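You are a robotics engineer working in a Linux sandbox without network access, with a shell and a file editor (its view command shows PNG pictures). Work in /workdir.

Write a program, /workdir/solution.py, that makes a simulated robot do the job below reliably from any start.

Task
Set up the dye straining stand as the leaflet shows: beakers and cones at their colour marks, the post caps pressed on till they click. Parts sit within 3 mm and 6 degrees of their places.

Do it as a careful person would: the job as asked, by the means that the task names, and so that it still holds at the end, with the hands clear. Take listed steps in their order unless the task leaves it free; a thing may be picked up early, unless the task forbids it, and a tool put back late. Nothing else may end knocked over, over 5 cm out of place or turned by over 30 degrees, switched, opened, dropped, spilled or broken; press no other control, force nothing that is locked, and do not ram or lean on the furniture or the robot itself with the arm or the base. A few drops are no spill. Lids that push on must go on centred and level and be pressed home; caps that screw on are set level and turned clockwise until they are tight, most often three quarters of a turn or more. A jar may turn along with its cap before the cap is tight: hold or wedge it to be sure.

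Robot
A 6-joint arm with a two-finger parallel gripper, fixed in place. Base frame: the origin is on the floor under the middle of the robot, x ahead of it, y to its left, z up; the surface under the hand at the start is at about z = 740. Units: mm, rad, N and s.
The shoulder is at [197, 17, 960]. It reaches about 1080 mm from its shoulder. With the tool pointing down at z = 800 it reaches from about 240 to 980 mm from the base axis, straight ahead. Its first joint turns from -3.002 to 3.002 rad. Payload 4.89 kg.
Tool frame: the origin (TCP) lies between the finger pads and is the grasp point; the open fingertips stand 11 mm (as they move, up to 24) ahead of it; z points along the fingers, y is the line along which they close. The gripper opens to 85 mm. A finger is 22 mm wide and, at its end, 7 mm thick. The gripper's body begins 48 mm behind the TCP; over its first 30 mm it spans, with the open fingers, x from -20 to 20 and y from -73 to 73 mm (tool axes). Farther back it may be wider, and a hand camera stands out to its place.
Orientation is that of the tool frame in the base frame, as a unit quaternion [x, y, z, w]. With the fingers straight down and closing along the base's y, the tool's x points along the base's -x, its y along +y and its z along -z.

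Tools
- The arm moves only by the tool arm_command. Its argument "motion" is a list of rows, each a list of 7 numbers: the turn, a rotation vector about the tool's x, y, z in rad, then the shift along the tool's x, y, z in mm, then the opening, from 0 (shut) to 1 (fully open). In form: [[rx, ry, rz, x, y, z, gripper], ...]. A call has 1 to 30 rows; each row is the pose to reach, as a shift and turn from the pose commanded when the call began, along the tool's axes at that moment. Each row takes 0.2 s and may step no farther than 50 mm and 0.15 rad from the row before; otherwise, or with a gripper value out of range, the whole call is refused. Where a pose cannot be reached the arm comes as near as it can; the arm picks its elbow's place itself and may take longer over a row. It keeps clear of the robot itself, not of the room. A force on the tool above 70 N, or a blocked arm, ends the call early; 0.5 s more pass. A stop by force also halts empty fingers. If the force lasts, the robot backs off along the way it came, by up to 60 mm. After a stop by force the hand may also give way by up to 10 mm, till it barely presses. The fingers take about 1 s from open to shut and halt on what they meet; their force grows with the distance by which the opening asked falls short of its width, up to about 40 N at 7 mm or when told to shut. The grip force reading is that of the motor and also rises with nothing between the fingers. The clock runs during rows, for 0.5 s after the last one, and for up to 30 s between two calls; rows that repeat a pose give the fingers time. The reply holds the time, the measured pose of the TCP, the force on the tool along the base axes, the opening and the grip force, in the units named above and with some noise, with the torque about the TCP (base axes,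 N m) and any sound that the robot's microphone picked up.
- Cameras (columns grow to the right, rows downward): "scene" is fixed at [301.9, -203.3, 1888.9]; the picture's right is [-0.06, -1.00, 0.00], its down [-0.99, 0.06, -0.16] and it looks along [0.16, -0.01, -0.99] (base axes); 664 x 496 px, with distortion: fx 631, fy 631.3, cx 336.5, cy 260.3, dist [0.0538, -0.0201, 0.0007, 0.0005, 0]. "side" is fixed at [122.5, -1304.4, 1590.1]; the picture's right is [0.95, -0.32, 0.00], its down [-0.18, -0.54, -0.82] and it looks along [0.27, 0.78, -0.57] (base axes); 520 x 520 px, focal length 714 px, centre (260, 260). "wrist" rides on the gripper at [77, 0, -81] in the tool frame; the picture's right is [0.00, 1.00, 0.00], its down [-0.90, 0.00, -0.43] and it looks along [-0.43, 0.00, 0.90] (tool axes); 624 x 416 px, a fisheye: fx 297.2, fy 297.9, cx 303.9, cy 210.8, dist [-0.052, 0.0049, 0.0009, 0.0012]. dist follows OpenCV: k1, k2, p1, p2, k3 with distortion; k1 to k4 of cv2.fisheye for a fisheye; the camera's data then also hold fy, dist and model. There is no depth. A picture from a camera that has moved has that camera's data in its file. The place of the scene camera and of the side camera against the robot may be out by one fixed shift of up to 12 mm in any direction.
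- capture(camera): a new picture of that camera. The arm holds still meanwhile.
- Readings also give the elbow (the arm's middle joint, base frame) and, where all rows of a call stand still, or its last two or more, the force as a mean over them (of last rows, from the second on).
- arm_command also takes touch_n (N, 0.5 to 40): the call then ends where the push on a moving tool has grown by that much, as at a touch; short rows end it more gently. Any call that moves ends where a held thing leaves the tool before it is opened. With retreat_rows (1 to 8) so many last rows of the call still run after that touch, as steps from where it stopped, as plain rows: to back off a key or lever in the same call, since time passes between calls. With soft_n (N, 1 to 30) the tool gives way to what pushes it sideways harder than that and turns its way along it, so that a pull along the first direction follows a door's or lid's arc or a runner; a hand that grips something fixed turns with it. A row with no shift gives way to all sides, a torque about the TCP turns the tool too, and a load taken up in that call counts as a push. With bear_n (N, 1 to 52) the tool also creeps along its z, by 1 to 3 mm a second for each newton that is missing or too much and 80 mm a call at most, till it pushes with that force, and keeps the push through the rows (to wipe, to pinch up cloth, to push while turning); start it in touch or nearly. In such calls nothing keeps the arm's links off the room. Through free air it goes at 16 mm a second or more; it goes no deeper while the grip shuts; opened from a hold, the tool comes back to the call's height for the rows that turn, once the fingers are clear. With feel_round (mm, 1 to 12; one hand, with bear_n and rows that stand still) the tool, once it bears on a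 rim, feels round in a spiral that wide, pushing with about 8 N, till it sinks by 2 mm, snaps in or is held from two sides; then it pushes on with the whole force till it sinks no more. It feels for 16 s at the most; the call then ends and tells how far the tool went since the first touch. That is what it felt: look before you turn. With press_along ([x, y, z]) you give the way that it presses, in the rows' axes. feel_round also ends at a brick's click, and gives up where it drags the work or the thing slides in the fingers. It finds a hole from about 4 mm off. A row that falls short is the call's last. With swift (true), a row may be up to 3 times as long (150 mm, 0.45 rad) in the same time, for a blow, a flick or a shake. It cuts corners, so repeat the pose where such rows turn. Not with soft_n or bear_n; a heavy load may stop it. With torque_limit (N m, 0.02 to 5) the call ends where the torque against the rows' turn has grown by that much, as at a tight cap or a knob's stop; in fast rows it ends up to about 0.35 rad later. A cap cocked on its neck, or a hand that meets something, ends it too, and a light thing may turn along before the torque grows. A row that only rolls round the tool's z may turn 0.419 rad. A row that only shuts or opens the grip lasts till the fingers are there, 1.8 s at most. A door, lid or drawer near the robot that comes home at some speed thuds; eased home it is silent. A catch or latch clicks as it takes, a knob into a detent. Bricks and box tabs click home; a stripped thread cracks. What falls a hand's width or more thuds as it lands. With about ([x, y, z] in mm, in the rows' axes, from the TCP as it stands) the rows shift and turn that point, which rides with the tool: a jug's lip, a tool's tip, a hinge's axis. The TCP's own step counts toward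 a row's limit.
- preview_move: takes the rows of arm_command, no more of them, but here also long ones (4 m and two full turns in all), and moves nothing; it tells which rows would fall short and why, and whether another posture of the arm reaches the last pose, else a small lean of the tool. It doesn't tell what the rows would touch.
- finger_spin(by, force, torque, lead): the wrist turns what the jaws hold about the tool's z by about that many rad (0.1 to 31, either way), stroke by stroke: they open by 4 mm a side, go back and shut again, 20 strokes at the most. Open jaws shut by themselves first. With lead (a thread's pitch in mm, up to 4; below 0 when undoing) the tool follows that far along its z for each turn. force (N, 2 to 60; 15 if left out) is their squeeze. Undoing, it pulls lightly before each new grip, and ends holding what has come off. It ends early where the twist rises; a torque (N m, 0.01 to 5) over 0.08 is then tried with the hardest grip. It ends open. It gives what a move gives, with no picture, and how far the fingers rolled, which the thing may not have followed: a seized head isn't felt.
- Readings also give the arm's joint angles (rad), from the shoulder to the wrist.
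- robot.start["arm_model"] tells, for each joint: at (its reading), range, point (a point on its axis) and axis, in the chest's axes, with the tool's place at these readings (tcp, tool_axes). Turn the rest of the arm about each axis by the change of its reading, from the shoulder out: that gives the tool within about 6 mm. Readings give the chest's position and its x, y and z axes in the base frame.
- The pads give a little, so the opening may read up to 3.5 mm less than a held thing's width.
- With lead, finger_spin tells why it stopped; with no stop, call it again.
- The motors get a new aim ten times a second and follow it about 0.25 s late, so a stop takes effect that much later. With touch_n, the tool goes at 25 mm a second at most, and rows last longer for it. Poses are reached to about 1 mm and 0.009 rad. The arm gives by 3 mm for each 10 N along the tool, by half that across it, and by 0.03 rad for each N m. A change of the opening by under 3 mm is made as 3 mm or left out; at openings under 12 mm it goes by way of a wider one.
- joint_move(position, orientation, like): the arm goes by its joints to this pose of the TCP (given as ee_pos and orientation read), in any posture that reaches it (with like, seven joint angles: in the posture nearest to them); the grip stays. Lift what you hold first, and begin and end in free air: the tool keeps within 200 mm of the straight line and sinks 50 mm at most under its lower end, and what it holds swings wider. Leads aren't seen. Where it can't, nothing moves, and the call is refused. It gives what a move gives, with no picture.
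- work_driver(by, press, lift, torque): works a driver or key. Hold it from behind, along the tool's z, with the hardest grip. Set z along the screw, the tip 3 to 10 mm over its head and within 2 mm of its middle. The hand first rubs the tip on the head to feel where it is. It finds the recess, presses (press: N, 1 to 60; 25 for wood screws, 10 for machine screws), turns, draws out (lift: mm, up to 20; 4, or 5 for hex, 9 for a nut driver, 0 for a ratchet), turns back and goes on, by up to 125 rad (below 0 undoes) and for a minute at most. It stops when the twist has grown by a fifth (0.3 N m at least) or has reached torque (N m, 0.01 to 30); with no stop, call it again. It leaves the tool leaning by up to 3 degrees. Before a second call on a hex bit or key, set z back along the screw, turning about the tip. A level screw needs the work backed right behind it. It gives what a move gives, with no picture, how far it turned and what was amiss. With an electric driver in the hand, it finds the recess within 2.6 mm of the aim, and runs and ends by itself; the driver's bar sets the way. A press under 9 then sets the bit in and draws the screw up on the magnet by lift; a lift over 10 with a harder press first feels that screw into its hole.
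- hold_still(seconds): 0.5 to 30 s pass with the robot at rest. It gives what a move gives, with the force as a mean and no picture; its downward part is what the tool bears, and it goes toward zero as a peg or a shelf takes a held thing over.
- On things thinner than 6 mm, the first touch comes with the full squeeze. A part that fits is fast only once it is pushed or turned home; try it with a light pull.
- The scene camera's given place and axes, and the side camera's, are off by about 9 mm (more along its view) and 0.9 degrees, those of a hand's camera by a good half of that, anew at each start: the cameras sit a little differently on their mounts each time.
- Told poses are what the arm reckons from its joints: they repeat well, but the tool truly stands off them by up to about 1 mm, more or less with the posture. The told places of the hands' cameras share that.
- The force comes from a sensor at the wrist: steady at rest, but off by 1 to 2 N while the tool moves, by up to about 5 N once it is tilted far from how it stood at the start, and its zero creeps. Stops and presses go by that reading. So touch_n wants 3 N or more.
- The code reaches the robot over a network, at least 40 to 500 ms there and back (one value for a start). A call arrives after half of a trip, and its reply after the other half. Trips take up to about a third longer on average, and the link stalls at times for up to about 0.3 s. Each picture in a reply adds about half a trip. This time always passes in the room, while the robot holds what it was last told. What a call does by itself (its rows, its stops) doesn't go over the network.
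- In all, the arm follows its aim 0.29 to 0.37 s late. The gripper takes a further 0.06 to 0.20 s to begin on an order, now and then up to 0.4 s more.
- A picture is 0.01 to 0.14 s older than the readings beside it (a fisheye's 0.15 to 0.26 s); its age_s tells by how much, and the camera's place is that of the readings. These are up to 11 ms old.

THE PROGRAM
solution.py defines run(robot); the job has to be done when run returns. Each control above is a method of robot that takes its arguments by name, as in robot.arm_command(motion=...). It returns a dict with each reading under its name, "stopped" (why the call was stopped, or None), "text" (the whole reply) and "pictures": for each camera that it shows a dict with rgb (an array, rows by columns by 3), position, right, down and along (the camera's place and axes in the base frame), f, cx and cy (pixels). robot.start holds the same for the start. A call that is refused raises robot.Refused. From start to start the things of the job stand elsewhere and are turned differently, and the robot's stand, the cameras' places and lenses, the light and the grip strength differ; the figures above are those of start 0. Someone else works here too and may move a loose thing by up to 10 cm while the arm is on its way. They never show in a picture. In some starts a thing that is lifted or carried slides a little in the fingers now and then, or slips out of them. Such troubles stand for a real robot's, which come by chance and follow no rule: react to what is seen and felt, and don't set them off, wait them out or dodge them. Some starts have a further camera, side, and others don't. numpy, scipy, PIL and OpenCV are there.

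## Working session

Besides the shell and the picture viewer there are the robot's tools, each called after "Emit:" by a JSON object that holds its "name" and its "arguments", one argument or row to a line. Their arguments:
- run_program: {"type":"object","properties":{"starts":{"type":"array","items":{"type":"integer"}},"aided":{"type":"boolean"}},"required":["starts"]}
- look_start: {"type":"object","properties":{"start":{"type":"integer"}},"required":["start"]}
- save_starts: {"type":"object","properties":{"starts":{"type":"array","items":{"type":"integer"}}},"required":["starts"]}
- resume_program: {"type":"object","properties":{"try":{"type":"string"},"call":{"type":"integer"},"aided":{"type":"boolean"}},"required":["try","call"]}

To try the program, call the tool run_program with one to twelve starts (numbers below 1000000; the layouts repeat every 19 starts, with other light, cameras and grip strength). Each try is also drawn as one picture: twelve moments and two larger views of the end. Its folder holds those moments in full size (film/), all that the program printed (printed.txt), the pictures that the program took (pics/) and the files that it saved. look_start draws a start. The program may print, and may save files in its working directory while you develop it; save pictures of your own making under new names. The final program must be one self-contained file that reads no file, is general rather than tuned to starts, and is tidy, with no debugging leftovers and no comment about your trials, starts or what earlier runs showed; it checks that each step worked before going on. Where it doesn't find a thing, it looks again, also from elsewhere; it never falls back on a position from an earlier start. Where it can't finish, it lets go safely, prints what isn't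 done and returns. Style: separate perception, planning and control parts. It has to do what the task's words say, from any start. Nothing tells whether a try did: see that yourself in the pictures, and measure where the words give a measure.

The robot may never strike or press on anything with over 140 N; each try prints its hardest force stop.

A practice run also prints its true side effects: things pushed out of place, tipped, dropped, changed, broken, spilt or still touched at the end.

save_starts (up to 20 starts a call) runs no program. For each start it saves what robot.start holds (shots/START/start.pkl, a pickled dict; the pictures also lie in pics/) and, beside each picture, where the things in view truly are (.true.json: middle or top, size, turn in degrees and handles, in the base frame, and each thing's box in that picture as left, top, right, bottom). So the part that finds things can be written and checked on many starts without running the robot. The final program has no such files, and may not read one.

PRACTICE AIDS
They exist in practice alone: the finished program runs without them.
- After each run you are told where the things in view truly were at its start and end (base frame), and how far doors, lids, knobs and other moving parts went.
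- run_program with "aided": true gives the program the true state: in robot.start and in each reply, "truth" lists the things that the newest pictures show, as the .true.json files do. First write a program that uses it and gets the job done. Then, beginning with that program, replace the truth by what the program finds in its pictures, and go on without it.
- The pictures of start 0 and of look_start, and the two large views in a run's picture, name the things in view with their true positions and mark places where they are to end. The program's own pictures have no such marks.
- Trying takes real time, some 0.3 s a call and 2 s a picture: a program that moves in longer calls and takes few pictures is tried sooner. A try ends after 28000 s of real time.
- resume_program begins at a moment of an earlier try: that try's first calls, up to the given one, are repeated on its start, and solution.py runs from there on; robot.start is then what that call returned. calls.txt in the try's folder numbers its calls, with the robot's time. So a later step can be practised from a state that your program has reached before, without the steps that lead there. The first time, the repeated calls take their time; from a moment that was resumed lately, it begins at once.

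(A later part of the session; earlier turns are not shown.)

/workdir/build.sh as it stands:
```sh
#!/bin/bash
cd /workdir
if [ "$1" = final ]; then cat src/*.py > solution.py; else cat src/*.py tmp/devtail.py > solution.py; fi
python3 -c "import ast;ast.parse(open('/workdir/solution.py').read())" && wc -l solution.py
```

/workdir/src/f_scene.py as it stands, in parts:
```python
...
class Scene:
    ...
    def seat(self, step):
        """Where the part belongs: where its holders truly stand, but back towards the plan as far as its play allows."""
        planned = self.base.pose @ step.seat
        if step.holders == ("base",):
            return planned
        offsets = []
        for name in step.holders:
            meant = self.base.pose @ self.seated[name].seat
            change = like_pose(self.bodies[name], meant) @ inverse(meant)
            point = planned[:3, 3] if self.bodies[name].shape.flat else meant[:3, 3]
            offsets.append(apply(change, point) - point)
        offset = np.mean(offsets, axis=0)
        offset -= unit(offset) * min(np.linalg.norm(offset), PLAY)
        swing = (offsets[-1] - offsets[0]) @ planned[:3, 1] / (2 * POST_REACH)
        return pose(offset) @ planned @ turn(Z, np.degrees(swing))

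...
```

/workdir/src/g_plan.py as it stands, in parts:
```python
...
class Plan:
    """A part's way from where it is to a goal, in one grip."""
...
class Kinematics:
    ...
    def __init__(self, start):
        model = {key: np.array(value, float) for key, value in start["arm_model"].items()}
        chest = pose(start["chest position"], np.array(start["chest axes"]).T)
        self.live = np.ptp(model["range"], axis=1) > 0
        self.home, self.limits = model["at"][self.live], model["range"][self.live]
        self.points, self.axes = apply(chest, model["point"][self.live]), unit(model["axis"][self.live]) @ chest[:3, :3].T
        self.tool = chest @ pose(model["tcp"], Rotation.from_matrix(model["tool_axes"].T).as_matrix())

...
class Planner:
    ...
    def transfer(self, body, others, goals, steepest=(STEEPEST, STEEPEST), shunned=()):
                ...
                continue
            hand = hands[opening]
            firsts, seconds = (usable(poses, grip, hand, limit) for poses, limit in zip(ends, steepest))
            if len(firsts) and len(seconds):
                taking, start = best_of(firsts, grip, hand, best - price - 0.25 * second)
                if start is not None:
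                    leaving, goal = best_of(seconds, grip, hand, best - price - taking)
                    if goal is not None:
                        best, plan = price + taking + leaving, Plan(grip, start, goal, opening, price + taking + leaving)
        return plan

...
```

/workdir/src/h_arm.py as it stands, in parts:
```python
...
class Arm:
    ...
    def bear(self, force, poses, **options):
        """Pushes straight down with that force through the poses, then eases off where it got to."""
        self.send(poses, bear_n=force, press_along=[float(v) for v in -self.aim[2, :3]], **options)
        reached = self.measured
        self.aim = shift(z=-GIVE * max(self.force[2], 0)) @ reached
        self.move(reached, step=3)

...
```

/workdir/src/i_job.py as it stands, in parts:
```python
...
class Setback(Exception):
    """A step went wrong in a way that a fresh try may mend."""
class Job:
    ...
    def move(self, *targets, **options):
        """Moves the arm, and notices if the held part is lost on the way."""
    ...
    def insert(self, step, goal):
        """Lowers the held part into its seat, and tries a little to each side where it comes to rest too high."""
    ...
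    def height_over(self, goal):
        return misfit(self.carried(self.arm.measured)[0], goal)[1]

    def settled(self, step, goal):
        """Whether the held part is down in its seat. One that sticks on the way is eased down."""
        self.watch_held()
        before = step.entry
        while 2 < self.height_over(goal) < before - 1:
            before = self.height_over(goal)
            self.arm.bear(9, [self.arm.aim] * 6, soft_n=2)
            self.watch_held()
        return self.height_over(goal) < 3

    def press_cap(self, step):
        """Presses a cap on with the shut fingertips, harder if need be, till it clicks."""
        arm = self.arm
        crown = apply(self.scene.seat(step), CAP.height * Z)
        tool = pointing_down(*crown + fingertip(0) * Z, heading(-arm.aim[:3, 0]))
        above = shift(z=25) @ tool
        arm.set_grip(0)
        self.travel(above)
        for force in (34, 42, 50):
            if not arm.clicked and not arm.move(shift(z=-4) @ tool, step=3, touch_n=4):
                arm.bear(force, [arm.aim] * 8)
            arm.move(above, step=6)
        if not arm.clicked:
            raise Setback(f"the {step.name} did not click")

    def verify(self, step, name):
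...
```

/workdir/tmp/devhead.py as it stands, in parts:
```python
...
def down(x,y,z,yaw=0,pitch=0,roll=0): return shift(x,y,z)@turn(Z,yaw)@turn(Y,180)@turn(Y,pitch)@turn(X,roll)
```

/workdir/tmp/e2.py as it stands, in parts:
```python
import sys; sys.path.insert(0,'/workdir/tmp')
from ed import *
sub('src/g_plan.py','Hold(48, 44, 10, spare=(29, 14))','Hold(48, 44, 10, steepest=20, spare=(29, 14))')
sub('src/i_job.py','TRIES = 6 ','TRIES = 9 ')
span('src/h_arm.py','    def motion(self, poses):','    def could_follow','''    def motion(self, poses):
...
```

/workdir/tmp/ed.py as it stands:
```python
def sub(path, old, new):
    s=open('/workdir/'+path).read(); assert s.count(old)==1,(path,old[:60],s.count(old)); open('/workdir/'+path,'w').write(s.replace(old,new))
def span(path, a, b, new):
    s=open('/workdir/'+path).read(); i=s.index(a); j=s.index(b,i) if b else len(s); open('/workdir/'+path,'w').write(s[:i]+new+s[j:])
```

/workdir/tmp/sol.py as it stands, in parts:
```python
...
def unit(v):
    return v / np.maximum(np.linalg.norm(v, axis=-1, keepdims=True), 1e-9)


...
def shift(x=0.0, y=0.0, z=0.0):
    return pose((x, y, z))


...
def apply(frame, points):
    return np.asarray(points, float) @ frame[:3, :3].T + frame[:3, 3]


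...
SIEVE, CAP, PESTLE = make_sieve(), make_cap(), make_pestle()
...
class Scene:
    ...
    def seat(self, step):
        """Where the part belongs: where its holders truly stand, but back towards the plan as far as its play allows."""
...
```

Emit:
{"name": "run_program", "arguments": {
  "starts": [56,60,61,62,63,64,65,66,67,68,69,70],
  "aided": true
}}

```text
start 56: the program ran to its end; ended at 937 s after 422 calls; force stops 0; side effects: none; picture: runs/021_start56/film.png
truly, at the start (base frame, mm): stand base middle [580.0, -190.0, 765.0], turned -90.0 degrees; well plate middle [431.0, 173.0, 755.0], turned -118.0 degrees; bridge middle [445.0, -190.0, 755.0], turned -90.0 degrees; square post middle [650.0, 190.0, 816.0], turned -90.0 degrees; square post middle [650.0, 110.0, 816.0], turned -90.0 degrees; yellow beaker middle [558.0, 106.0, 778.0], turned -89.0 degrees; yellow filter cone middle [645.0, -569.0, 789.0], turned -90.0 degrees; mesh sieve middle [455.0, -386.0, 759.0], turned -122.0 degrees; pink beaker middle [545.0, 31.0, 778.0], turned -90.0 degrees; pink filter cone middle [645.0, -421.0, 789.0], turned -90.0 degrees; mesh sieve middle [560.0, -457.0, 759.0], turned -55.0 degrees; teal beaker middle [589.0, 239.0, 778.0], turned -123.0 degrees; teal filter cone middle [645.0, -495.0, 789.0], turned -90.0 degrees; mesh sieve middle [551.0, -569.0, 759.0], turned -117.0 degrees; pestle middle [635.0, 60.0, 795.0], turned -47.0 degrees; post cap middle [424.0, -476.0, 758.0], turned -62.0 degrees
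truly, at the end (base frame, mm): stand base middle [580.0, -190.0, 765.0], turned -90.0 degrees; well plate middle [598.0, -190.0, 777.0], turned 90.0 degrees; bridge middle [598.0, -191.0, 872.0], turned -90.0 degrees; square post middle [598.0, -318.0, 822.0], turned -90.0 degrees; square post middle [598.0, -62.0, 822.0], turned -90.0 degrees; yellow beaker middle [599.0, -116.0, 800.0], turned -180.0 degrees; yellow filter cone middle [598.0, -116.0, 860.0], turned -75.0 degrees; mesh sieve middle [598.0, -116.0, 895.0], turned -91.0 degrees; pink beaker middle [598.0, -191.0, 800.0], turned -116.0 degrees; pink filter cone middle [599.0, -191.0, 860.0], turned -90.0 degrees; mesh sieve middle [598.0, -190.0, 895.0], turned -85.0 degrees; teal beaker middle [597.0, -264.0, 800.0], turned 162.0 degrees; teal filter cone middle [598.0, -265.0, 860.0], turned -95.0 degrees; mesh sieve middle [598.0, -265.0, 895.0], turned -132.0 degrees; pestle middle [544.0, -308.0, 801.0], turned -29.0 degrees; post cap middle [598.0, -62.0, 887.0], turned -3.0 degrees
Setback: the pestle slipped out of the fingers.
The stand is set up.

start 60: the program ran to its end; ended at 1122 s after 727 calls; force stops 0; side effects: none; picture: runs/021_start60/film.png
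truly, at the start (base frame, mm): stand base middle [430.0, -390.0, 765.0], turned -90.0 degrees; well plate middle [295.0, -85.0, 755.0], turned -90.0 degrees; bridge middle [277.0, -446.0, 755.0], turned -100.0 degrees; square post middle [500.0, -10.0, 816.0], turned -90.0 degrees; square post middle [500.0, -90.0, 816.0], turned -90.0 degrees; yellow beaker middle [395.0, -87.0, 778.0], turned -90.0 degrees; yellow filter cone middle [495.0, -769.0, 789.0], turned -90.0 degrees; mesh sieve middle [385.0, -602.0, 759.0], turned -90.0 degrees; pink beaker middle [480.0, -160.0, 778.0], turned -172.0 degrees; pink filter cone middle [495.0, -621.0, 789.0], turned -90.0 degrees; mesh sieve middle [407.0, -771.0, 759.0], turned 70.0 degrees; teal beaker middle [395.0, -5.0, 778.0], turned -90.0 degrees; teal filter cone middle [495.0, -695.0, 789.0], turned -90.0 degrees; mesh sieve middle [313.0, -777.0, 759.0], turned -100.0 degrees; pestle middle [524.0, -225.0, 795.0], turned -33.0 degrees; post cap middle [295.0, -630.0, 758.0], turned -90.0 degrees
truly, at the end (base frame, mm): stand base middle [430.0, -390.0, 765.0], turned -90.0 degrees; well plate middle [448.0, -390.0, 777.0], turned -90.0 degrees; bridge middle [449.0, -391.0, 872.0], turned -90.0 degrees; square post middle [449.0, -518.0, 822.0], turned -180.0 degrees; square post middle [448.0, -262.0, 822.0], turned 180.0 degrees; yellow beaker middle [447.0, -316.0, 800.0], turned -119.0 degrees; yellow filter cone middle [449.0, -316.0, 860.0], turned -75.0 degrees; mesh sieve middle [448.0, -315.0, 895.0], turned -90.0 degrees; pink beaker middle [448.0, -390.0, 800.0], turned 173.0 degrees; pink filter cone middle [448.0, -390.0, 860.0], turned -91.0 degrees; mesh sieve middle [448.0, -390.0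, 895.0], turned 20.0 degrees; teal beaker middle [448.0, -464.0, 800.0], turned -45.0 degrees; teal filter cone middle [448.0, -464.0, 860.0], turned -90.0 degrees; mesh sieve middle [448.0, -464.0, 895.0], turned -85.0 degrees; pestle middle [394.0, -508.0, 801.0], turned -153.0 degrees; post cap middle [448.0, -262.0, 887.0], turned -44.0 degrees
Setback: the well plate slipped out of the fingers.
Setback: the cap slipped out of the fingers.
Setback: the pestle slipped out of the fingers.
Setback: the pestle slipped out of the fingers.
The stand is set up.

start 61: the program ran to its end; ended at 814 s after 542 calls; force stops 0; side effects: none; picture: runs/021_start61/film.png
truly, at the start (base frame, mm): stand base middle [480.0, -290.0, 765.0], turned -90.0 degrees; well plate middle [334.0, -23.0, 755.0], turned -97.0 degrees; bridge middle [345.0, -290.0, 755.0], turned -90.0 degrees; square post middle [550.0, 90.0, 816.0], turned -90.0 degrees; square post middle [550.0, 10.0, 816.0], turned -90.0 degrees; yellow beaker middle [420.0, 1.0, 778.0], turned -160.0 degrees; yellow filter cone middle [545.0, -669.0, 789.0], turned -90.0 degrees; mesh sieve middle [415.0, -514.0, 759.0], turned -96.0 degrees; pink beaker middle [504.0, -54.0, 778.0], turned -176.0 degrees; pink filter cone middle [545.0, -521.0, 789.0], turned -90.0 degrees; mesh sieve middle [435.0, -588.0, 759.0], turned -90.0 degrees; teal beaker middle [492.0, 89.0, 778.0], turned -62.0 degrees; teal filter cone middle [545.0, -595.0, 789.0], turned -90.0 degrees; mesh sieve middle [372.0, -685.0, 759.0], turned -25.0 degrees; pestle middle [571.0, -116.0, 795.0], turned 18.0 degrees; post cap middle [332.0, -511.0, 758.0], turned 127.0 degrees
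truly, at the end (base frame, mm): stand base middle [480.0, -290.0, 765.0], turned -90.0 degrees; well plate middle [498.0, -290.0, 777.0], turned 90.0 degrees; bridge middle [498.0, -290.0, 872.0], turned -90.0 degrees; square post middle [499.0, -418.0, 822.0], turned -180.0 degrees; square post middle [498.0, -162.0, 822.0], turned -90.0 degrees; yellow beaker middle [498.0, -216.0, 800.0], turned 155.0 degrees; yellow filter cone middle [498.0, -216.0, 860.0], turned -76.0 degrees; mesh sieve middle [498.0, -216.0, 895.0], turned -66.0 degrees; pink beaker middle [499.0, -290.0, 800.0], turned 146.0 degrees; pink filter cone middle [499.0, -290.0, 860.0], turned -76.0 degrees; mesh sieve middle [498.0, -290.0, 895.0], turned -54.0 degrees; teal beaker middle [498.0, -364.0, 800.0], turned -121.0 degrees; teal filter cone middle [498.0, -364.0, 860.0], turned -90.0 degrees; mesh sieve middle [499.0, -364.0, 895.0], turned -10.0 degrees; pestle middle [444.0, -408.0, 801.0], turned 18.0 degrees; post cap middle [498.0, -162.0, 887.0], turned -158.0 degrees
Setback: the bridge slipped out of the fingers.
Setback: the sieve slipped out of the fingers.
The stand is set up.

start 62: the program ran to its end; ended at 703 s after 398 calls; force stops 0; side effects: none; picture: runs/021_start62/film.png
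truly, at the start (base frame, mm): stand base middle [535.0, -190.0, 765.0], turned -90.0 degrees; well plate middle [356.0, 189.0, 755.0], turned 93.0 degrees; bridge middle [366.0, -168.0, 755.0], turned 91.0 degrees; square post middle [602.0, 191.0, 816.0], turned -90.0 degrees; square post middle [602.0, 111.0, 816.0], turned -90.0 degrees; yellow beaker middle [497.0, 113.0, 778.0], turned -90.0 degrees; yellow filter cone middle [603.0, -568.0, 789.0], turned -90.0 degrees; mesh sieve middle [455.0, -405.0, 759.0], turned -179.0 degrees; pink beaker middle [473.0, 45.0, 778.0], turned 101.0 degrees; pink filter cone middle [602.0, -420.0, 789.0], turned -90.0 degrees; mesh sieve middle [492.0, -488.0, 759.0], turned -90.0 degrees; teal beaker middle [531.0, 188.0, 778.0], turned -109.0 degrees; teal filter cone middle [602.0, -494.0, 789.0], turned -90.0 degrees; mesh sieve middle [463.0, -575.0, 759.0], turned -120.0 degrees; pestle middle [553.0, 21.0, 795.0], turned 119.0 degrees; post cap middle [397.0, -364.0, 758.0], turned 129.0 degrees
truly, at the end (base frame, mm): stand base middle [535.0, -190.0, 765.0], turned -90.0 degrees; well plate middle [553.0, -190.0, 777.0], turned -89.0 degrees; bridge middle [554.0, -190.0, 872.0], turned 91.0 degrees; square post middle [554.0, -318.0, 822.0], turned -180.0 degrees; square post middle [552.0, -62.0, 822.0], turned -89.0 degrees; yellow beaker middle [553.0, -117.0, 800.0], turned -163.0 degrees; yellow filter cone middle [553.0, -116.0, 860.0], turned -75.0 degrees; mesh sieve middle [553.0, -116.0, 895.0], turned -149.0 degrees; pink beaker middle [553.0, -190.0, 800.0], turned 86.0 degrees; pink filter cone middle [554.0, -190.0, 860.0], turned -89.0 degrees; mesh sieve middle [555.0, -190.0, 895.0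], turned -78.0 degrees; teal beaker middle [554.0, -265.0, 800.0], turned -168.0 degrees; teal filter cone middle [554.0, -264.0, 860.0], turned -77.0 degrees; mesh sieve middle [554.0, -263.0, 895.0], turned -105.0 degrees; pestle middle [501.0, -308.0, 801.0], turned 165.0 degrees; post cap middle [552.0, -62.0, 887.0], turned 144.0 degrees
The stand is set up.

start 63: the program ran to its end; ended at 762 s after 430 calls; force stops 0; side effects: none; picture: runs/021_start63/film.png
truly, at the start (base frame, mm): stand base middle [530.0, -290.0, 765.0], turned -90.0 degrees; well plate middle [370.0, 77.0, 755.0], turned 67.0 degrees; bridge middle [395.0, -290.0, 755.0], turned -90.0 degrees; square post middle [600.0, 90.0, 816.0], turned -90.0 degrees; square post middle [600.0, 10.0, 816.0], turned -90.0 degrees; yellow beaker middle [517.0, 23.0, 778.0], turned -157.0 degrees; yellow filter cone middle [595.0, -669.0, 789.0], turned -90.0 degrees; mesh sieve middle [485.0, -502.0, 759.0], turned -90.0 degrees; pink beaker middle [498.0, -95.0, 778.0], turned 95.0 degrees; pink filter cone middle [595.0, -521.0, 789.0], turned -90.0 degrees; mesh sieve middle [405.0, -682.0, 759.0], turned 93.0 degrees; teal beaker middle [493.0, 140.0, 778.0], turned 79.0 degrees; teal filter cone middle [595.0, -595.0, 789.0], turned -90.0 degrees; mesh sieve middle [514.0, -608.0, 759.0], turned 100.0 degrees; pestle middle [557.0, -51.0, 795.0], turned 36.0 degrees; post cap middle [383.0, -496.0, 758.0], turned -35.0 degrees
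truly, at the end (base frame, mm): stand base middle [530.0, -290.0, 765.0], turned -90.0 degrees; well plate middle [548.0, -290.0, 777.0], turned -90.0 degrees; bridge middle [549.0, -291.0, 872.0], turned -90.0 degrees; square post middle [549.0, -418.0, 822.0], turned 180.0 degrees; square post middle [548.0, -162.0, 822.0], turned -90.0 degrees; yellow beaker middle [548.0, -216.0, 800.0], turned 158.0 degrees; yellow filter cone middle [548.0, -216.0, 860.0], turned -75.0 degrees; mesh sieve middle [549.0, -216.0, 895.0], turned -75.0 degrees; pink beaker middle [548.0, -290.0, 800.0], turned 64.0 degrees; pink filter cone middle [549.0, -290.0, 860.0], turned -75.0 degrees; mesh sieve middle [548.0, -364.0, 895.0], turned 124.0 degrees; teal beaker middle [548.0, -364.0, 800.0], turned 18.0 degrees; teal filter cone middle [548.0, -364.0, 860.0], turned -75.0 degrees; mesh sieve middle [548.0, -290.0, 895.0], turned 70.0 degrees; pestle middle [494.0, -407.0, 801.0], turned 51.0 degrees; post cap middle [548.0, -162.0, 887.0], turned 20.0 degrees
Setback: the fingers did not close on the cap.
The stand is set up.

start 64: the program ran to its end; ended at 766 s after 393 calls; force stops 0; side effects: none; picture: runs/021_start64/film.png
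truly, at the start (base frame, mm): stand base middle [532.0, -296.0, 765.0], turned -89.0 degrees; well plate middle [366.0, 53.0, 755.0], turned 80.0 degrees; bridge middle [387.0, -286.0, 755.0], turned 103.0 degrees; square post middle [598.0, 85.0, 816.0], turned -89.0 degrees; square post middle [599.0, 5.0, 816.0], turned -89.0 degrees; yellow beaker middle [524.0, 11.0, 778.0], turned -135.0 degrees; yellow filter cone middle [601.0, -674.0, 789.0], turned -89.0 degrees; mesh sieve middle [516.0, -516.0, 759.0], turned 87.0 degrees; pink beaker middle [511.0, -76.0, 778.0], turned 167.0 degrees; pink filter cone middle [600.0, -526.0, 789.0], turned -89.0 degrees; mesh sieve middle [424.0, -542.0, 759.0], turned -64.0 degrees; teal beaker middle [473.0, 89.0, 778.0], turned -3.0 degrees; teal filter cone middle [600.0, -600.0, 789.0], turned -89.0 degrees; mesh sieve middle [515.0, -708.0, 759.0], turned 71.0 degrees; pestle middle [576.0, -74.0, 795.0], turned -67.0 degrees; post cap middle [359.0, -580.0, 758.0], turned -91.0 degrees
truly, at the end (base frame, mm): stand base middle [532.0, -296.0, 765.0], turned -89.0 degrees; well plate middle [550.0, -296.0, 777.0], turned 91.0 degrees; bridge middle [550.0, -296.0, 872.0], turned 91.0 degrees; square post middle [552.0, -424.0, 822.0], turned -180.0 degrees; square post middle [549.0, -168.0, 822.0], turned -90.0 degrees; yellow beaker middle [549.0, -222.0, 800.0], turned -180.0 degrees; yellow filter cone middle [550.0, -222.0, 860.0], turned -75.0 degrees; mesh sieve middle [550.0, -222.0, 895.0], turned 27.0 degrees; pink beaker middle [550.0, -296.0, 800.0], turned 153.0 degrees; pink filter cone middle [550.0, -296.0, 860.0], turned -75.0 degrees; mesh sieve middle [550.0, -296.0, 895.0], turned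 -34.0 degrees; teal beaker middle [551.0, -370.0, 800.0], turned -63.0 degrees; teal filter cone middle [552.0, -370.0, 860.0], turned -74.0 degrees; mesh sieve middle [552.0, -370.0, 895.0], turned 41.0 degrees; pestle middle [498.0, -414.0, 801.0], turned -37.0 degrees; post cap middle [549.0, -168.0, 887.0], turned -61.0 degrees
The stand is set up.

start 65: the program ran to its end; ended at 833 s after 469 calls; force stops 0; side effects: none; picture: runs/021_start65/film.png
truly, at the start (base frame, mm): stand base middle [532.0, -377.0, 765.0], turned 100.0 degrees; well plate middle [377.0, -16.0, 755.0], turned -93.0 degrees; bridge middle [391.0, -390.0, 755.0], turned -90.0 degrees; square post middle [593.0, -9.0, 816.0], turned -90.0 degrees; square post middle [594.0, -89.0, 816.0], turned -90.0 degrees; yellow beaker middle [489.0, -87.0, 778.0], turned -90.0 degrees; yellow filter cone middle [594.0, -768.0, 789.0], turned -90.0 degrees; mesh sieve middle [483.0, -602.0, 759.0], turned -90.0 degrees; pink beaker middle [517.0, -156.0, 778.0], turned -118.0 degrees; pink filter cone middle [593.0, -620.0, 789.0], turned -90.0 degrees; mesh sieve middle [484.0, -688.0, 759.0], turned -90.0 degrees; teal beaker middle [473.0, -22.0, 778.0], turned 1.0 degrees; teal filter cone middle [594.0, -694.0, 789.0], turned -90.0 degrees; mesh sieve middle [518.0, -766.0, 759.0], turned -97.0 degrees; pestle middle [606.0, -129.0, 795.0], turned -154.0 degrees; post cap middle [308.0, -574.0, 749.0], turned 169.0 degrees
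truly, at the end (base frame, mm): stand base middle [532.0, -377.0, 765.0], turned 100.0 degrees; well plate middle [515.0, -381.0, 777.0], turned 100.0 degrees; bridge middle [515.0, -380.0, 872.0], turned -80.0 degrees; square post middle [493.0, -254.0, 822.0], turned -170.0 degrees; square post middle [536.0, -507.0, 822.0], turned -81.0 degrees; yellow beaker middle [527.0, -454.0, 800.0], turned -119.0 degrees; yellow filter cone middle [527.0, -454.0, 860.0], turned -90.0 degrees; mesh sieve middle [527.0, -453.0, 895.0], turned -89.0 degrees; pink beaker middle [514.0, -381.0, 800.0], turned -147.0 degrees; pink filter cone middle [515.0, -381.0, 860.0], turned -90.0 degrees; mesh sieve middle [515.0, -380.0, 895.0], turned -90.0 degrees; teal beaker middle [503.0, -309.0, 800.0], turned -44.0 degrees; teal filter cone middle [502.0, -307.0, 860.0], turned -76.0 degrees; mesh sieve middle [503.0, -308.0, 895.0], turned -142.0 degrees; pestle middle [549.0, -255.0, 801.0], turned 71.0 degrees; post cap middle [493.0, -254.0, 887.0], turned 171.0 degrees
The stand is set up.

start 66: the program ran to its end; ended at 950 s after 542 calls; force stops 0; side effects: none; picture: runs/021_start66/film.png
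truly, at the start (base frame, mm): stand base middle [480.0, -190.0, 765.0], turned -90.0 degrees; well plate middle [335.0, 80.0, 755.0], turned -87.0 degrees; bridge middle [345.0, -190.0, 755.0], turned -90.0 degrees; square post middle [550.0, 190.0, 816.0], turned -90.0 degrees; square post middle [550.0, 110.0, 816.0], turned -90.0 degrees; yellow beaker middle [496.0, 131.0, 778.0], turned -176.0 degrees; yellow filter cone middle [545.0, -569.0, 789.0], turned -90.0 degrees; mesh sieve middle [399.0, -389.0, 759.0], turned -166.0 degrees; pink beaker middle [460.0, 14.0, 778.0], turned -87.0 degrees; pink filter cone middle [545.0, -421.0, 789.0], turned -90.0 degrees; mesh sieve middle [435.0, -488.0, 759.0], turned -90.0 degrees; teal beaker middle [473.0, 214.0, 778.0], turned -149.0 degrees; teal filter cone middle [545.0, -495.0, 789.0], turned -90.0 degrees; mesh sieve middle [395.0, -574.0, 759.0], turned 166.0 degrees; pestle middle [449.0, 77.0, 795.0], turned 178.0 degrees; post cap middle [255.0, -438.0, 749.0], turned -148.0 degrees
truly, at the end (base frame, mm): stand base middle [480.0, -190.0, 765.0], turned -90.0 degrees; well plate middle [498.0, -190.0, 777.0], turned -90.0 degrees; bridge middle [498.0, -190.0, 872.0], turned -90.0 degrees; square post middle [499.0, -318.0, 822.0], turned 180.0 degrees; square post middle [498.0, -62.0, 822.0], turned -90.0 degrees; yellow beaker middle [498.0, -116.0, 800.0], turned 124.0 degrees; yellow filter cone middle [499.0, -116.0, 860.0], turned -75.0 degrees; mesh sieve middle [498.0, -116.0, 895.0], turned -136.0 degrees; pink beaker middle [498.0, -190.0, 800.0], turned -102.0 degrees; pink filter cone middle [499.0, -190.0, 860.0], turned -76.0 degrees; mesh sieve middle [499.0, -189.0, 895.0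], turned -75.0 degrees; teal beaker middle [498.0, -264.0, 800.0], turned 133.0 degrees; teal filter cone middle [499.0, -264.0, 860.0], turned -75.0 degrees; mesh sieve middle [499.0, -263.0, 895.0], turned -164.0 degrees; pestle middle [445.0, -308.0, 801.0], turned -168.0 degrees; post cap middle [499.0, -318.0, 887.0], turned -138.0 degrees
The stand is set up.

start 67: the program ran to its end; ended at 702 s after 436 calls; force stops 0; side effects: none; picture: runs/021_start67/film.png
truly, at the start (base frame, mm): stand base middle [530.0, -240.0, 765.0], turned -90.0 degrees; well plate middle [358.0, 82.0, 755.0], turned 94.0 degrees; bridge middle [345.0, -211.0, 754.0], turned -89.0 degrees; square post middle [600.0, 140.0, 816.0], turned -90.0 degrees; square post middle [600.0, 60.0, 816.0], turned -90.0 degrees; yellow beaker middle [450.0, 75.0, 778.0], turned -46.0 degrees; yellow filter cone middle [595.0, -619.0, 789.0], turned -90.0 degrees; mesh sieve middle [485.0, -452.0, 759.0], turned -90.0 degrees; pink beaker middle [535.0, 38.0, 778.0], turned 65.0 degrees; pink filter cone middle [595.0, -471.0, 789.0], turned -90.0 degrees; mesh sieve middle [514.0, -571.0, 759.0], turned 17.0 degrees; teal beaker middle [492.0, 180.0, 778.0], turned 66.0 degrees; teal filter cone middle [595.0, -545.0, 789.0], turned -90.0 degrees; mesh sieve middle [397.0, -628.0, 759.0], turned 105.0 degrees; pestle middle [470.0, -46.0, 795.0], turned 25.0 degrees; post cap middle [395.0, -480.0, 758.0], turned -90.0 degrees
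truly, at the end (base frame, mm): stand base middle [530.0, -240.0, 765.0], turned -90.0 degrees; well plate middle [549.0, -240.0, 777.0], turned -90.0 degrees; bridge middle [548.0, -240.0, 872.0], turned -90.0 degrees; square post middle [548.0, -368.0, 822.0], turned 180.0 degrees; square post middle [548.0, -112.0, 822.0], turned -90.0 degrees; yellow beaker middle [548.0, -166.0, 800.0], turned -91.0 degrees; yellow filter cone middle [548.0, -166.0, 860.0], turned -76.0 degrees; mesh sieve middle [548.0, -166.0, 895.0], turned -60.0 degrees; pink beaker middle [548.0, -240.0, 800.0], turned 34.0 degrees; pink filter cone middle [549.0, -240.0, 860.0], turned -90.0 degrees; mesh sieve middle [549.0, -240.0, 895.0], turned -11.0 degrees; teal beaker middle [549.0, -314.0, 800.0], turned 7.0 degrees; teal filter cone middle [549.0, -314.0, 860.0], turned -75.0 degrees; mesh sieve middle [549.0, -314.0, 895.0], turned 127.0 degrees; pestle middle [494.0, -357.0, 801.0], turned 54.0 degrees; post cap middle [548.0, -112.0, 887.0], turned -60.0 degrees
The stand is set up.

start 68: the program ran to its end; ended at 846 s after 580 calls; force stops 0; side effects: none; picture: runs/021_start68/film.png
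truly, at the start (base frame, mm): stand base middle [480.0, -290.0, 765.0], turned -90.0 degrees; well plate middle [345.0, 15.0, 755.0], turned -90.0 degrees; bridge middle [345.0, -290.0, 755.0], turned -90.0 degrees; square post middle [550.0, 90.0, 816.0], turned -90.0 degrees; square post middle [550.0, 10.0, 816.0], turned -90.0 degrees; yellow beaker middle [445.0, 13.0, 778.0], turned -90.0 degrees; yellow filter cone middle [545.0, -669.0, 789.0], turned -90.0 degrees; mesh sieve middle [415.0, -510.0, 759.0], turned 3.0 degrees; pink beaker middle [460.0, -69.0, 778.0], turned -159.0 degrees; pink filter cone middle [545.0, -521.0, 789.0], turned -90.0 degrees; mesh sieve middle [456.0, -652.0, 759.0], turned -69.0 degrees; teal beaker middle [423.0, 92.0, 778.0], turned -99.0 degrees; teal filter cone middle [545.0, -595.0, 789.0], turned -90.0 degrees; mesh sieve middle [347.0, -699.0, 759.0], turned 30.0 degrees; pestle middle [540.0, -93.0, 795.0], turned 90.0 degrees; post cap middle [259.0, -483.0, 749.0], turned -30.0 degrees
truly, at the end (base frame, mm): stand base middle [480.0, -290.0, 765.0], turned -90.0 degrees; well plate middle [498.0, -290.0, 777.0], turned -90.0 degrees; bridge middle [498.0, -290.0, 872.0], turned -90.0 degrees; square post middle [498.0, -418.0, 822.0], turned -180.0 degrees; square post middle [498.0, -162.0, 822.0], turned -90.0 degrees; yellow beaker middle [498.0, -216.0, 800.0], turned -135.0 degrees; yellow filter cone middle [499.0, -217.0, 860.0], turned -76.0 degrees; mesh sieve middle [498.0, -216.0, 895.0], turned 33.0 degrees; pink beaker middle [498.0, -290.0, 800.0], turned 166.0 degrees; pink filter cone middle [499.0, -290.0, 860.0], turned -75.0 degrees; mesh sieve middle [499.0, -290.0, 895.0], turned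 -100.0 degrees; teal beaker middle [498.0, -365.0, 800.0], turned -160.0 degrees; teal filter cone middle [498.0, -364.0, 860.0], turned -90.0 degrees; mesh sieve middle [499.0, -364.0, 895.0], turned 45.0 degrees; pestle middle [444.0, -408.0, 801.0], turned 165.0 degrees; post cap middle [498.0, -418.0, 887.0], turned 41.0 degrees
The stand is set up.

start 69: the program ran to its end; ended at 972 s after 431 calls; force stops 0; side effects: none; picture: runs/021_start69/film.png
truly, at the start (base frame, mm): stand base middle [580.0, -390.0, 765.0], turned -90.0 degrees; well plate middle [461.0, -5.0, 755.0], turned -86.0 degrees; bridge middle [445.0, -390.0, 755.0], turned -90.0 degrees; square post middle [650.0, -10.0, 816.0], turned -90.0 degrees; square post middle [650.0, -90.0, 816.0], turned -90.0 degrees; yellow beaker middle [577.0, -44.0, 778.0], turned 32.0 degrees; yellow filter cone middle [645.0, -769.0, 789.0], turned -90.0 degrees; mesh sieve middle [561.0, -606.0, 759.0], turned 74.0 degrees; pink beaker middle [589.0, -127.0, 778.0], turned -40.0 degrees; pink filter cone middle [645.0, -621.0, 789.0], turned -90.0 degrees; mesh sieve middle [535.0, -688.0, 759.0], turned -90.0 degrees; teal beaker middle [566.0, 58.0, 774.0], turned 141.0 degrees; teal filter cone middle [645.0, -695.0, 789.0], turned -90.0 degrees; mesh sieve middle [491.0, -800.0, 759.0], turned -88.0 degrees; pestle middle [624.0, -195.0, 795.0], turned -133.0 degrees; post cap middle [420.0, -609.0, 758.0], turned -174.0 degrees
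truly, at the end (base frame, mm): stand base middle [580.0, -390.0, 765.0], turned -90.0 degrees; well plate middle [598.0, -390.0, 777.0], turned -90.0 degrees; bridge middle [598.0, -390.0, 872.0], turned -90.0 degrees; square post middle [598.0, -518.0, 822.0], turned -180.0 degrees; square post middle [598.0, -262.0, 822.0], turned -90.0 degrees; yellow beaker middle [598.0, -316.0, 800.0], turned -13.0 degrees; yellow filter cone middle [598.0, -316.0, 860.0], turned -76.0 degrees; mesh sieve middle [598.0, -316.0, 895.0], turned -167.0 degrees; pink beaker middle [597.0, -389.0, 800.0], turned -47.0 degrees; pink filter cone middle [599.0, -390.0, 860.0], turned -75.0 degrees; mesh sieve middle [598.0, -390.0, 895.0], turned -76.0 degrees; teal beaker middle [598.0, -464.0, 800.0], turned -10.0 degrees; teal filter cone middle [599.0, -465.0, 860.0], turned -78.0 degrees; mesh sieve middle [599.0, -464.0, 895.0], turned -58.0 degrees; pestle middle [544.0, -507.0, 801.0], turned -58.0 degrees; post cap middle [598.0, -262.0, 887.0], turned -147.0 degrees
Setback: the pink beaker slipped out of the fingers.
The stand is set up.

start 70: the program ran to its end; ended at 913 s after 515 calls; force stops 0; side effects: none; picture: runs/021_start70/film.png
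truly, at the start (base frame, mm): stand base middle [530.0, -240.0, 765.0], turned -90.0 degrees; well plate middle [395.0, 65.0, 755.0], turned -90.0 degrees; bridge middle [395.0, -240.0, 755.0], turned -90.0 degrees; square post middle [600.0, 140.0, 816.0], turned -90.0 degrees; square post middle [600.0, 60.0, 816.0], turned -90.0 degrees; yellow beaker middle [473.0, 62.0, 778.0], turned -148.0 degrees; yellow filter cone middle [595.0, -619.0, 789.0], turned -90.0 degrees; mesh sieve middle [485.0, -452.0, 759.0], turned -90.0 degrees; pink beaker middle [478.0, -44.0, 778.0], turned 120.0 degrees; pink filter cone middle [595.0, -471.0, 789.0], turned -90.0 degrees; mesh sieve middle [485.0, -538.0, 759.0], turned -90.0 degrees; teal beaker middle [495.0, 145.0, 778.0], turned -90.0 degrees; teal filter cone middle [595.0, -545.0, 789.0], turned -90.0 degrees; mesh sieve middle [464.0, -637.0, 759.0], turned -72.0 degrees; pestle middle [565.0, -29.0, 795.0], turned 52.0 degrees; post cap middle [395.0, -480.0, 758.0], turned -90.0 degrees
truly, at the end (base frame, mm): stand base middle [530.0, -240.0, 765.0], turned -90.0 degrees; well plate middle [548.0, -240.0, 777.0], turned 90.0 degrees; bridge middle [549.0, -241.0, 872.0], turned -90.0 degrees; square post middle [548.0, -368.0, 822.0], turned -180.0 degrees; square post middle [548.0, -112.0, 822.0], turned -90.0 degrees; yellow beaker middle [548.0, -166.0, 800.0], turned 167.0 degrees; yellow filter cone middle [549.0, -166.0, 860.0], turned -75.0 degrees; mesh sieve middle [548.0, -166.0, 895.0], turned -60.0 degrees; pink beaker middle [548.0, -240.0, 800.0], turned 104.0 degrees; pink filter cone middle [549.0, -240.0, 860.0], turned -90.0 degrees; mesh sieve middle [549.0, -240.0, 895.0],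 turned -75.0 degrees; teal beaker middle [549.0, -313.0, 800.0], turned -150.0 degrees; teal filter cone middle [549.0, -314.0, 860.0], turned -75.0 degrees; mesh sieve middle [549.0, -314.0, 895.0], turned -41.0 degrees; pestle middle [495.0, -358.0, 801.0], turned 97.0 degrees; post cap middle [548.0, -112.0, 887.0], turned -15.0 degrees
Setback: the second cap would not go into its place.
The stand is set up.
```

```bash
cd /workdir; for r in runs/021_*; do echo "$r $(grep -E "bear_n': (34|42|50)" $r/dev.txt | sed -E 's/.*bear_n.: ([0-9]+).*short (\[[^]]*\]).*op [0-9.]+(.*)/\1 \2\3/' | tr '\n' ';') soft: $(grep -c "soft_n" $r/dev.txt) $(grep -cE 'leant|SHOULDER' $r/dev.txt)"; done; awk '/STEP second cap/{f=1} /STEP yellow cone/{f=0} f' runs/021_start70/dev.txt | grep -vE "stand True|look|send 2 " | cut -c1-170 | head -48
```

```text
runs/021_start56 34 [-1.4  1.   1.5] heard: snap;34 [-0.9  1.4  1.8] heard: snap; soft: 1 0
runs/021_start60 34 [-0.7  1.3  1.8] heard: snap;34 [-0.7  1.9  1.8] heard: snap; soft: 1 0
runs/021_start61 34 [-1.6  1.2  1.7] heard: snap;34 [-0.8  1.1  1.4] heard: snap; soft: 0 0
runs/021_start62 34 [-1.5  0.2  2.1] heard: snap;34 [-1.4  1.5  1.6] heard: snap; soft: 2 0
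runs/021_start63 34 [-0.2  0.8  1.6] heard: snap;34 [-0.9  1.2  1.8] heard: snap; soft: 1 0
runs/021_start64 34 [-0.7  0.5  1.4] heard: snap;34 [-0.4  0.8  1.8] heard: snap; soft: 0 0
runs/021_start65 34 [-1.   1.   1.5] heard: snap; soft: 2 0
runs/021_start66 34 [-0.8  0.8  1.8] heard: snap;34 [-1.   1.3  1.5] heard: snap; soft: 1 0
runs/021_start67 34 [-1.1  0.3  1.7] heard: snap;34 [-1.1  0.8  1.8] heard: snap; soft: 0 0
runs/021_start68 34 [-0.7  1.2  2. ] heard: snap;34 [-0.6  0.6  1.6] heard: snap; soft: 0 0
runs/021_start69 34 [-0.8  0.8  1.5] heard: snap;34 [-0.9  1.   0.5] ; soft: 0 0
runs/021_start70 34 [-1.3  1.1  1.7] heard: snap;34 [-0.6  0.7  1.6] heard: snap; soft: 9 1
STEP second cap t=430 real=930 call=230
    misfit [ 210.77 -129.19    0.19]
  plan loose cap 0 final (400.7 -519.3 747.8 | yaw -75.0 tilt 0.0) lean 0/0 yaw -75/-45 open 36
  stayed True sup 0.77
   send 12 {'touch_n': 4} ok short [ 0.13  0.86 -1.2 ] F [0.4 0.1 0.3] op 35.6 
    held sup 0.59 n 68 d [ 0.58 -0.04  0.  ] rot [ 0.  0. -0.] FRESH
    TRUE mesh sieve in tool [-39.34  76.38  16.72] err [ 39.92 -76.42   2.47] tilt 0 est 0.3
  grasped op 21.6 of 22 gf 27.9
    STEADINESS 0.09
    held sup 0.66 n 61 d [-1.15 -0.1  -1.91] rot [-0.04 13.92 -0.03] 
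    TRUE square post in tool [  2.83  -0.41 139.48] err [  -3.41    0.27 -122.2 ] tilt 0 est 13.9
   send 11 {'touch_n': 6} ok short [ 0.08  0.41 -0.35] F [ 1.  -0.6  0.7] op 21.6 
    held sup 0.64 n 69 d [ 0.   -0.05 -0.  ] rot [-0.01  0.    0.  ] 
    TRUE square post in tool [19.59  0.39 95.98] err [-20.16  -0.59 -78.7 ] tilt 0 est 0.6
    seated second post [-0.1 -0.1  0. ] rel [-0.65 -0.5  -0.02]
   send 12 {'touch_n': 5} NOT short [-0.09  0.23 -6.41] F [ 0.4 -0.3  1.2] op 21.6 stopped in row 11: TOUCH
    held sup 0.56 n 67 d [ 0.09 -0.05 -0.  ] rot [ 0. -0. -0.] 
    TRUE square post in tool [17.49 -0.01 82.94] err [-17.97  -0.24 -65.66] tilt 0 est 0.1
    misfit [0.2  4.11 0.22]
    misfit [0.2  4.11 0.22]
   send 6 {'bear_n': 9, 'soft_n': 2} ok short [-0.1  0.   0.2] F [ 0.4 -0.1  8.8] op 21.6 
    held sup 0.54 n 67 d [-0.01 -0.01 -0.  ] rot [-0. -0.  0.] 
    TRUE square post in tool [17.9   0.65 82.61] err [-18.4   -0.9  -65.33] tilt 0 est 0.2
    misfit [0.14 3.9  0.33]
    misfit [0.14 3.9  0.33]
    misfit [0.14 3.9  0.33]
    held sup 0.63 n 67 d [-0.05  0.02 -0.  ] rot [-0. -0.  0.] 
    TRUE square post in tool [20.49  0.03 96.4 ] err [-21.04  -0.27 -79.12] tilt 0 est 0.2
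    seated second post [-0.08 -0.07  0.  ] rel [-0.58 -0.58 -0.02]
   send 12 {'touch_n': 5} NOT short [-0.02 -0.16 -7.12] F [ 0.9 -0.4  1.4] op 21.6 stopped in row 10: TOUCH
    held sup 0.53 n 67 d [ 0.04 -0.04 -0.  ] rot [ 0. -0. -0.] 
    TRUE square post in tool [16.7   0.63 83.16] err [-17.21  -0.91 -65.88] tilt 0 est 0.6
    misfit [0.82 3.97 0.39]
    misfit [0.82 3.97 0.39]
   send 6 {'bear_n': 9, 'soft_n': 2} ok short [-0.1  0.4  0.2] F [-0.2  0.4  8.9] op 21.6 
    held sup 0.52 n 67 d [ 0.06  0.04 -0.  ] rot [ 0. -0. -0.] 
    TRUE square post in tool [16.82  0.93 82.95] err [-17.27  -1.17 -65.67] tilt 0 est 0.6
    misfit [0.83 3.77 0.4 ]
    misfit [0.83 3.77 0.4 ]
    misfit [0.83 3.77 0.4 ]
    held sup 0.64 n 67 d [-0.11  0.01 -0.  ] rot [-0.  0.  0.] 
    TRUE square post in tool [20.86  0.24 96.13] err [-21.42  -0.47 -78.85] tilt 0 est 0.6
    seated second post [-0.08 -0.13  0.  ] rel [-0.45 -0.66 -0.02]
   send 12 {'touch_n': 5} NOT short [ 0.12  0.37 -9.07] F [ 0.9 -0.6  0.6] op 21.6 stopped in row 8: TOUCH
    held sup 0.47 n 68 d [-0.  0. -0.] rot [-0.01  0.    0.  ] 
    TRUE square post in tool [17.46  0.96 85.21] err [-18.02  -1.19 -67.94] tilt 0 est 0.1
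    misfit [1.05 6.15 0.11]
    misfit [1.05 6.15 0.11]
```

```bash
cd /workdir && for k in 65 69; do grep -B4 -A2 -E "snap" runs/021_start$k/dev.txt | grep -E "send|misfit" | cut -c1-200; echo; done; grep -E "leant|SHOULDER" runs/021_start70/dev.txt; grep -E "STEP" runs/021_start69/dev.txt runs/021_start66/dev.txt | sed 's/.*STEP//' | awk '{printf "%s; ", $0}' | sed 's/ real=[0-9]* call=[0-9]*//g'
```

```text
    misfit [0.8  0.53 0.13]
    misfit [0.8  0.53 0.13]
   send 1 {} ok short [0. 0. 0.] F [-0.6 -0.6  1.2] op 36.5 heard: snap
    misfit [0.74 1.3  0.41]
    misfit [0.74 1.3  0.41]
   send 10 {'touch_n': 4} NOT short [ 0.04  0.49 -5.49] F [0.4 0.  2.4] op 0.0 stopped in row 10: TOUCH
   send 8 {'bear_n': 34} ok short [-1.   1.   1.5] F [-1.7  0.6 34.3] op 0.0 heard: snap

    misfit [0.36 0.54 0.36]
    misfit [0.36 0.54 0.36]
   send 10 {'touch_n': 4} NOT short [-0.43  0.56 -4.8 ] F [1.  0.6 1.1] op 0.0 stopped in row 10: TOUCH
   send 8 {'bear_n': 34} ok short [-0.8  0.8  1.5] F [-0.7  1.2 32.9] op 0.0 heard: snap
    misfit [0.5  1.04 0.16]
    misfit [0.5  1.04 0.16]
   send 10 {'touch_n': 4} NOT short [-0.04 -0.46 -4.79] F [-0.2 -0.3  0.6] op 0.0 heard: snap stopped in row 10: TOUCH
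   send 8 {'bear_n': 34} ok short [-0.9  1.   0.5] F [-1.5  1.6 34. ] op 0.0 
   send 5 {} NOT short [ 0.86 -1.16  6.01] F [ 1.5  0.3 -1. ] op 0.0 

   send 9 {} ok short [-0.2  -0.36 -0.2 ] F [-0.5 -0.2 -0.1] op 85.3 SHOULDER -0.23
 well plate t=49;  first post t=123;  second post t=167;  yellow beaker t=216;  pink beaker t=258;  pink beaker t=288;  teal beaker t=363;  bridge t=427;  first cap t=470;  second cap t=578;  yellow cone t=636;  pink cone t=686;  teal cone t=733;  sieve for the yellow cone t=776;  sieve for the pink cone t=823;  sieve for the teal cone t=869;  pestle t=911;  well plate t=41;  first post t=111;  second post t=150;  yellow beaker t=196;  pink beaker t=235;  teal beaker t=276;  bridge t=319;  first cap t=358;  second cap t=455;  yellow cone t=638;  pink cone t=680;  teal cone t=722;  sieve for the yellow cone t=759;  sieve for the pink cone t=796;  sieve for the teal cone t=834;  pestle t=871; 
```

```bash
cd /workdir && cat > tmp/e3.py <<'EOF'
import sys; sys.path.insert(0,'/workdir/tmp')
from ed import *
sub('src/i_job.py','''        """Whether the held part is down in its seat. One that sticks on the way is eased down."""''',
'''        """Whether the held part is down in its seat, or a cap well on its pin. One that sticks is eased down."""''')
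sub('src/i_job.py','''        return self.height_over(goal) < 3

''','''        return self.height_over(goal) < (6 if step.shape is CAP else 3)

''')
sub('src/i_job.py','''            if not arm.clicked and not arm.move(shift(z=-4) @ tool, step=3, touch_n=4):
                arm.bear(force, [arm.aim] * 8)
            arm.move(above, step=6)
        if not arm.clicked:
            raise Setback(f"the {step.name} did not click")
''','''            if not arm.move(shift(z=-4) @ tool, step=3, touch_n=4):
                arm.bear(force, [arm.aim] * 8)
            arm.move(above, step=6)
            if arm.clicked:
                return
        raise Setback(f"the {step.name} did not click")
''')
EOF
python3 tmp/e3.py; cat > tmp/lint.py <<'EOF'
import ast,re,glob,collections
src=''.join(open(f).read() for f in sorted(glob.glob('/workdir/src/*.py')))
for f in sorted(glob.glob('/workdir/src/*.py')):
    for i,l in enumerate(open(f),1):
        if len(l.rstrip('\n'))>120: print('LONG',f[-14:],i,len(l))
t=ast.parse(src); use=collections.Counter()
for n in ast.walk(t):
    if isinstance(n,ast.Name) and isinstance(n.ctx,ast.Load): use[n.id]+=1
    if isinstance(n,ast.Attribute) and isinstance(n.ctx,ast.Load): use[n.attr]+=1
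for n in ast.walk(t):
    if isinstance(n,(ast.FunctionDef,ast.ClassDef)) and not use[n.name] and not n.name.startswith('__'): print('unused def',n.name)
    if isinstance(n,(ast.Import,ast.ImportFrom)):
        for a in n.names:
            if not use[a.asname or a.name]: print('unused import',a.name)
    if isinstance(n,ast.Attribute) and isinstance(n.ctx,ast.Store) and not use[n.attr]: print('unused attr',n.attr)
    if isinstance(n,ast.FunctionDef):
        loads={x.id for x in ast.walk(n) if isinstance(x,ast.Name) and isinstance(x.ctx,ast.Load)}
        for a in n.args.args:
            if a.arg not in loads and a.arg not in('_',): print('unused arg',n.name,a.arg)
        for x in ast.walk(n):
            if isinstance(x,ast.Name) and isinstance(x.ctx,ast.Store) and x.id not in loads and x.id!='_': print('unused local',n.name,x.id)
for n in t.body:
    if isinstance(n,ast.Assign):
        for x in ast.walk(n):
            if isinstance(x,ast.Name) and isinstance(x.ctx,ast.Store) and not use[x.id]: print('unused global',x.id)
EOF
python3 tmp/lint.py
```

```text
LONG src/f_scene.py 328 122
LONG /src/g_plan.py 49 123
LONG /src/g_plan.py 271 122
```

```bash
cd /workdir && cat > tmp/e4.py <<'EOF'
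import sys; sys.path.insert(0,'/workdir/tmp')
from ed import *
sub('src/f_scene.py','"""Where the part belongs: where its holders truly stand, but back towards the plan as far as its play allows."""','"""Where the part belongs: where its holders stand, but back towards the plan as far as its play allows."""')
sub('src/g_plan.py','''        self.points, self.axes = apply(chest, model["point"][self.live]), unit(model["axis"][self.live]) @ chest[:3, :3].T
''','''        self.points = apply(chest, model["point"][self.live])
        self.axes = unit(model["axis"][self.live]) @ chest[:3, :3].T
''')
sub('src/g_plan.py','''                        best, plan = price + taking + leaving, Plan(grip, start, goal, opening, price + taking + leaving)
''','''                        best = price + taking + leaving
                        plan = Plan(grip, start, goal, opening, best)
''')
EOF
python3 tmp/e4.py; python3 tmp/lint.py; cat drops.off; cp drops.off drops.txt; ./build.sh
```

```text
{'post':.15,'beaker':.3,'cone':.2,'pestle':.2,'plate':.1,'bridge':.1,'sieve':.3,'cap':.3,'flip sieve':.2,'flip cone':.15}
2374 solution.py
```

```bash
cd /workdir && echo "{'post':.15,'beaker':.2,'cone':.2,'pestle':.3,'plate':.15,'bridge':.15,'sieve':.2,'cap':.25}" > drops.txt
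```

```text
(no output)
```

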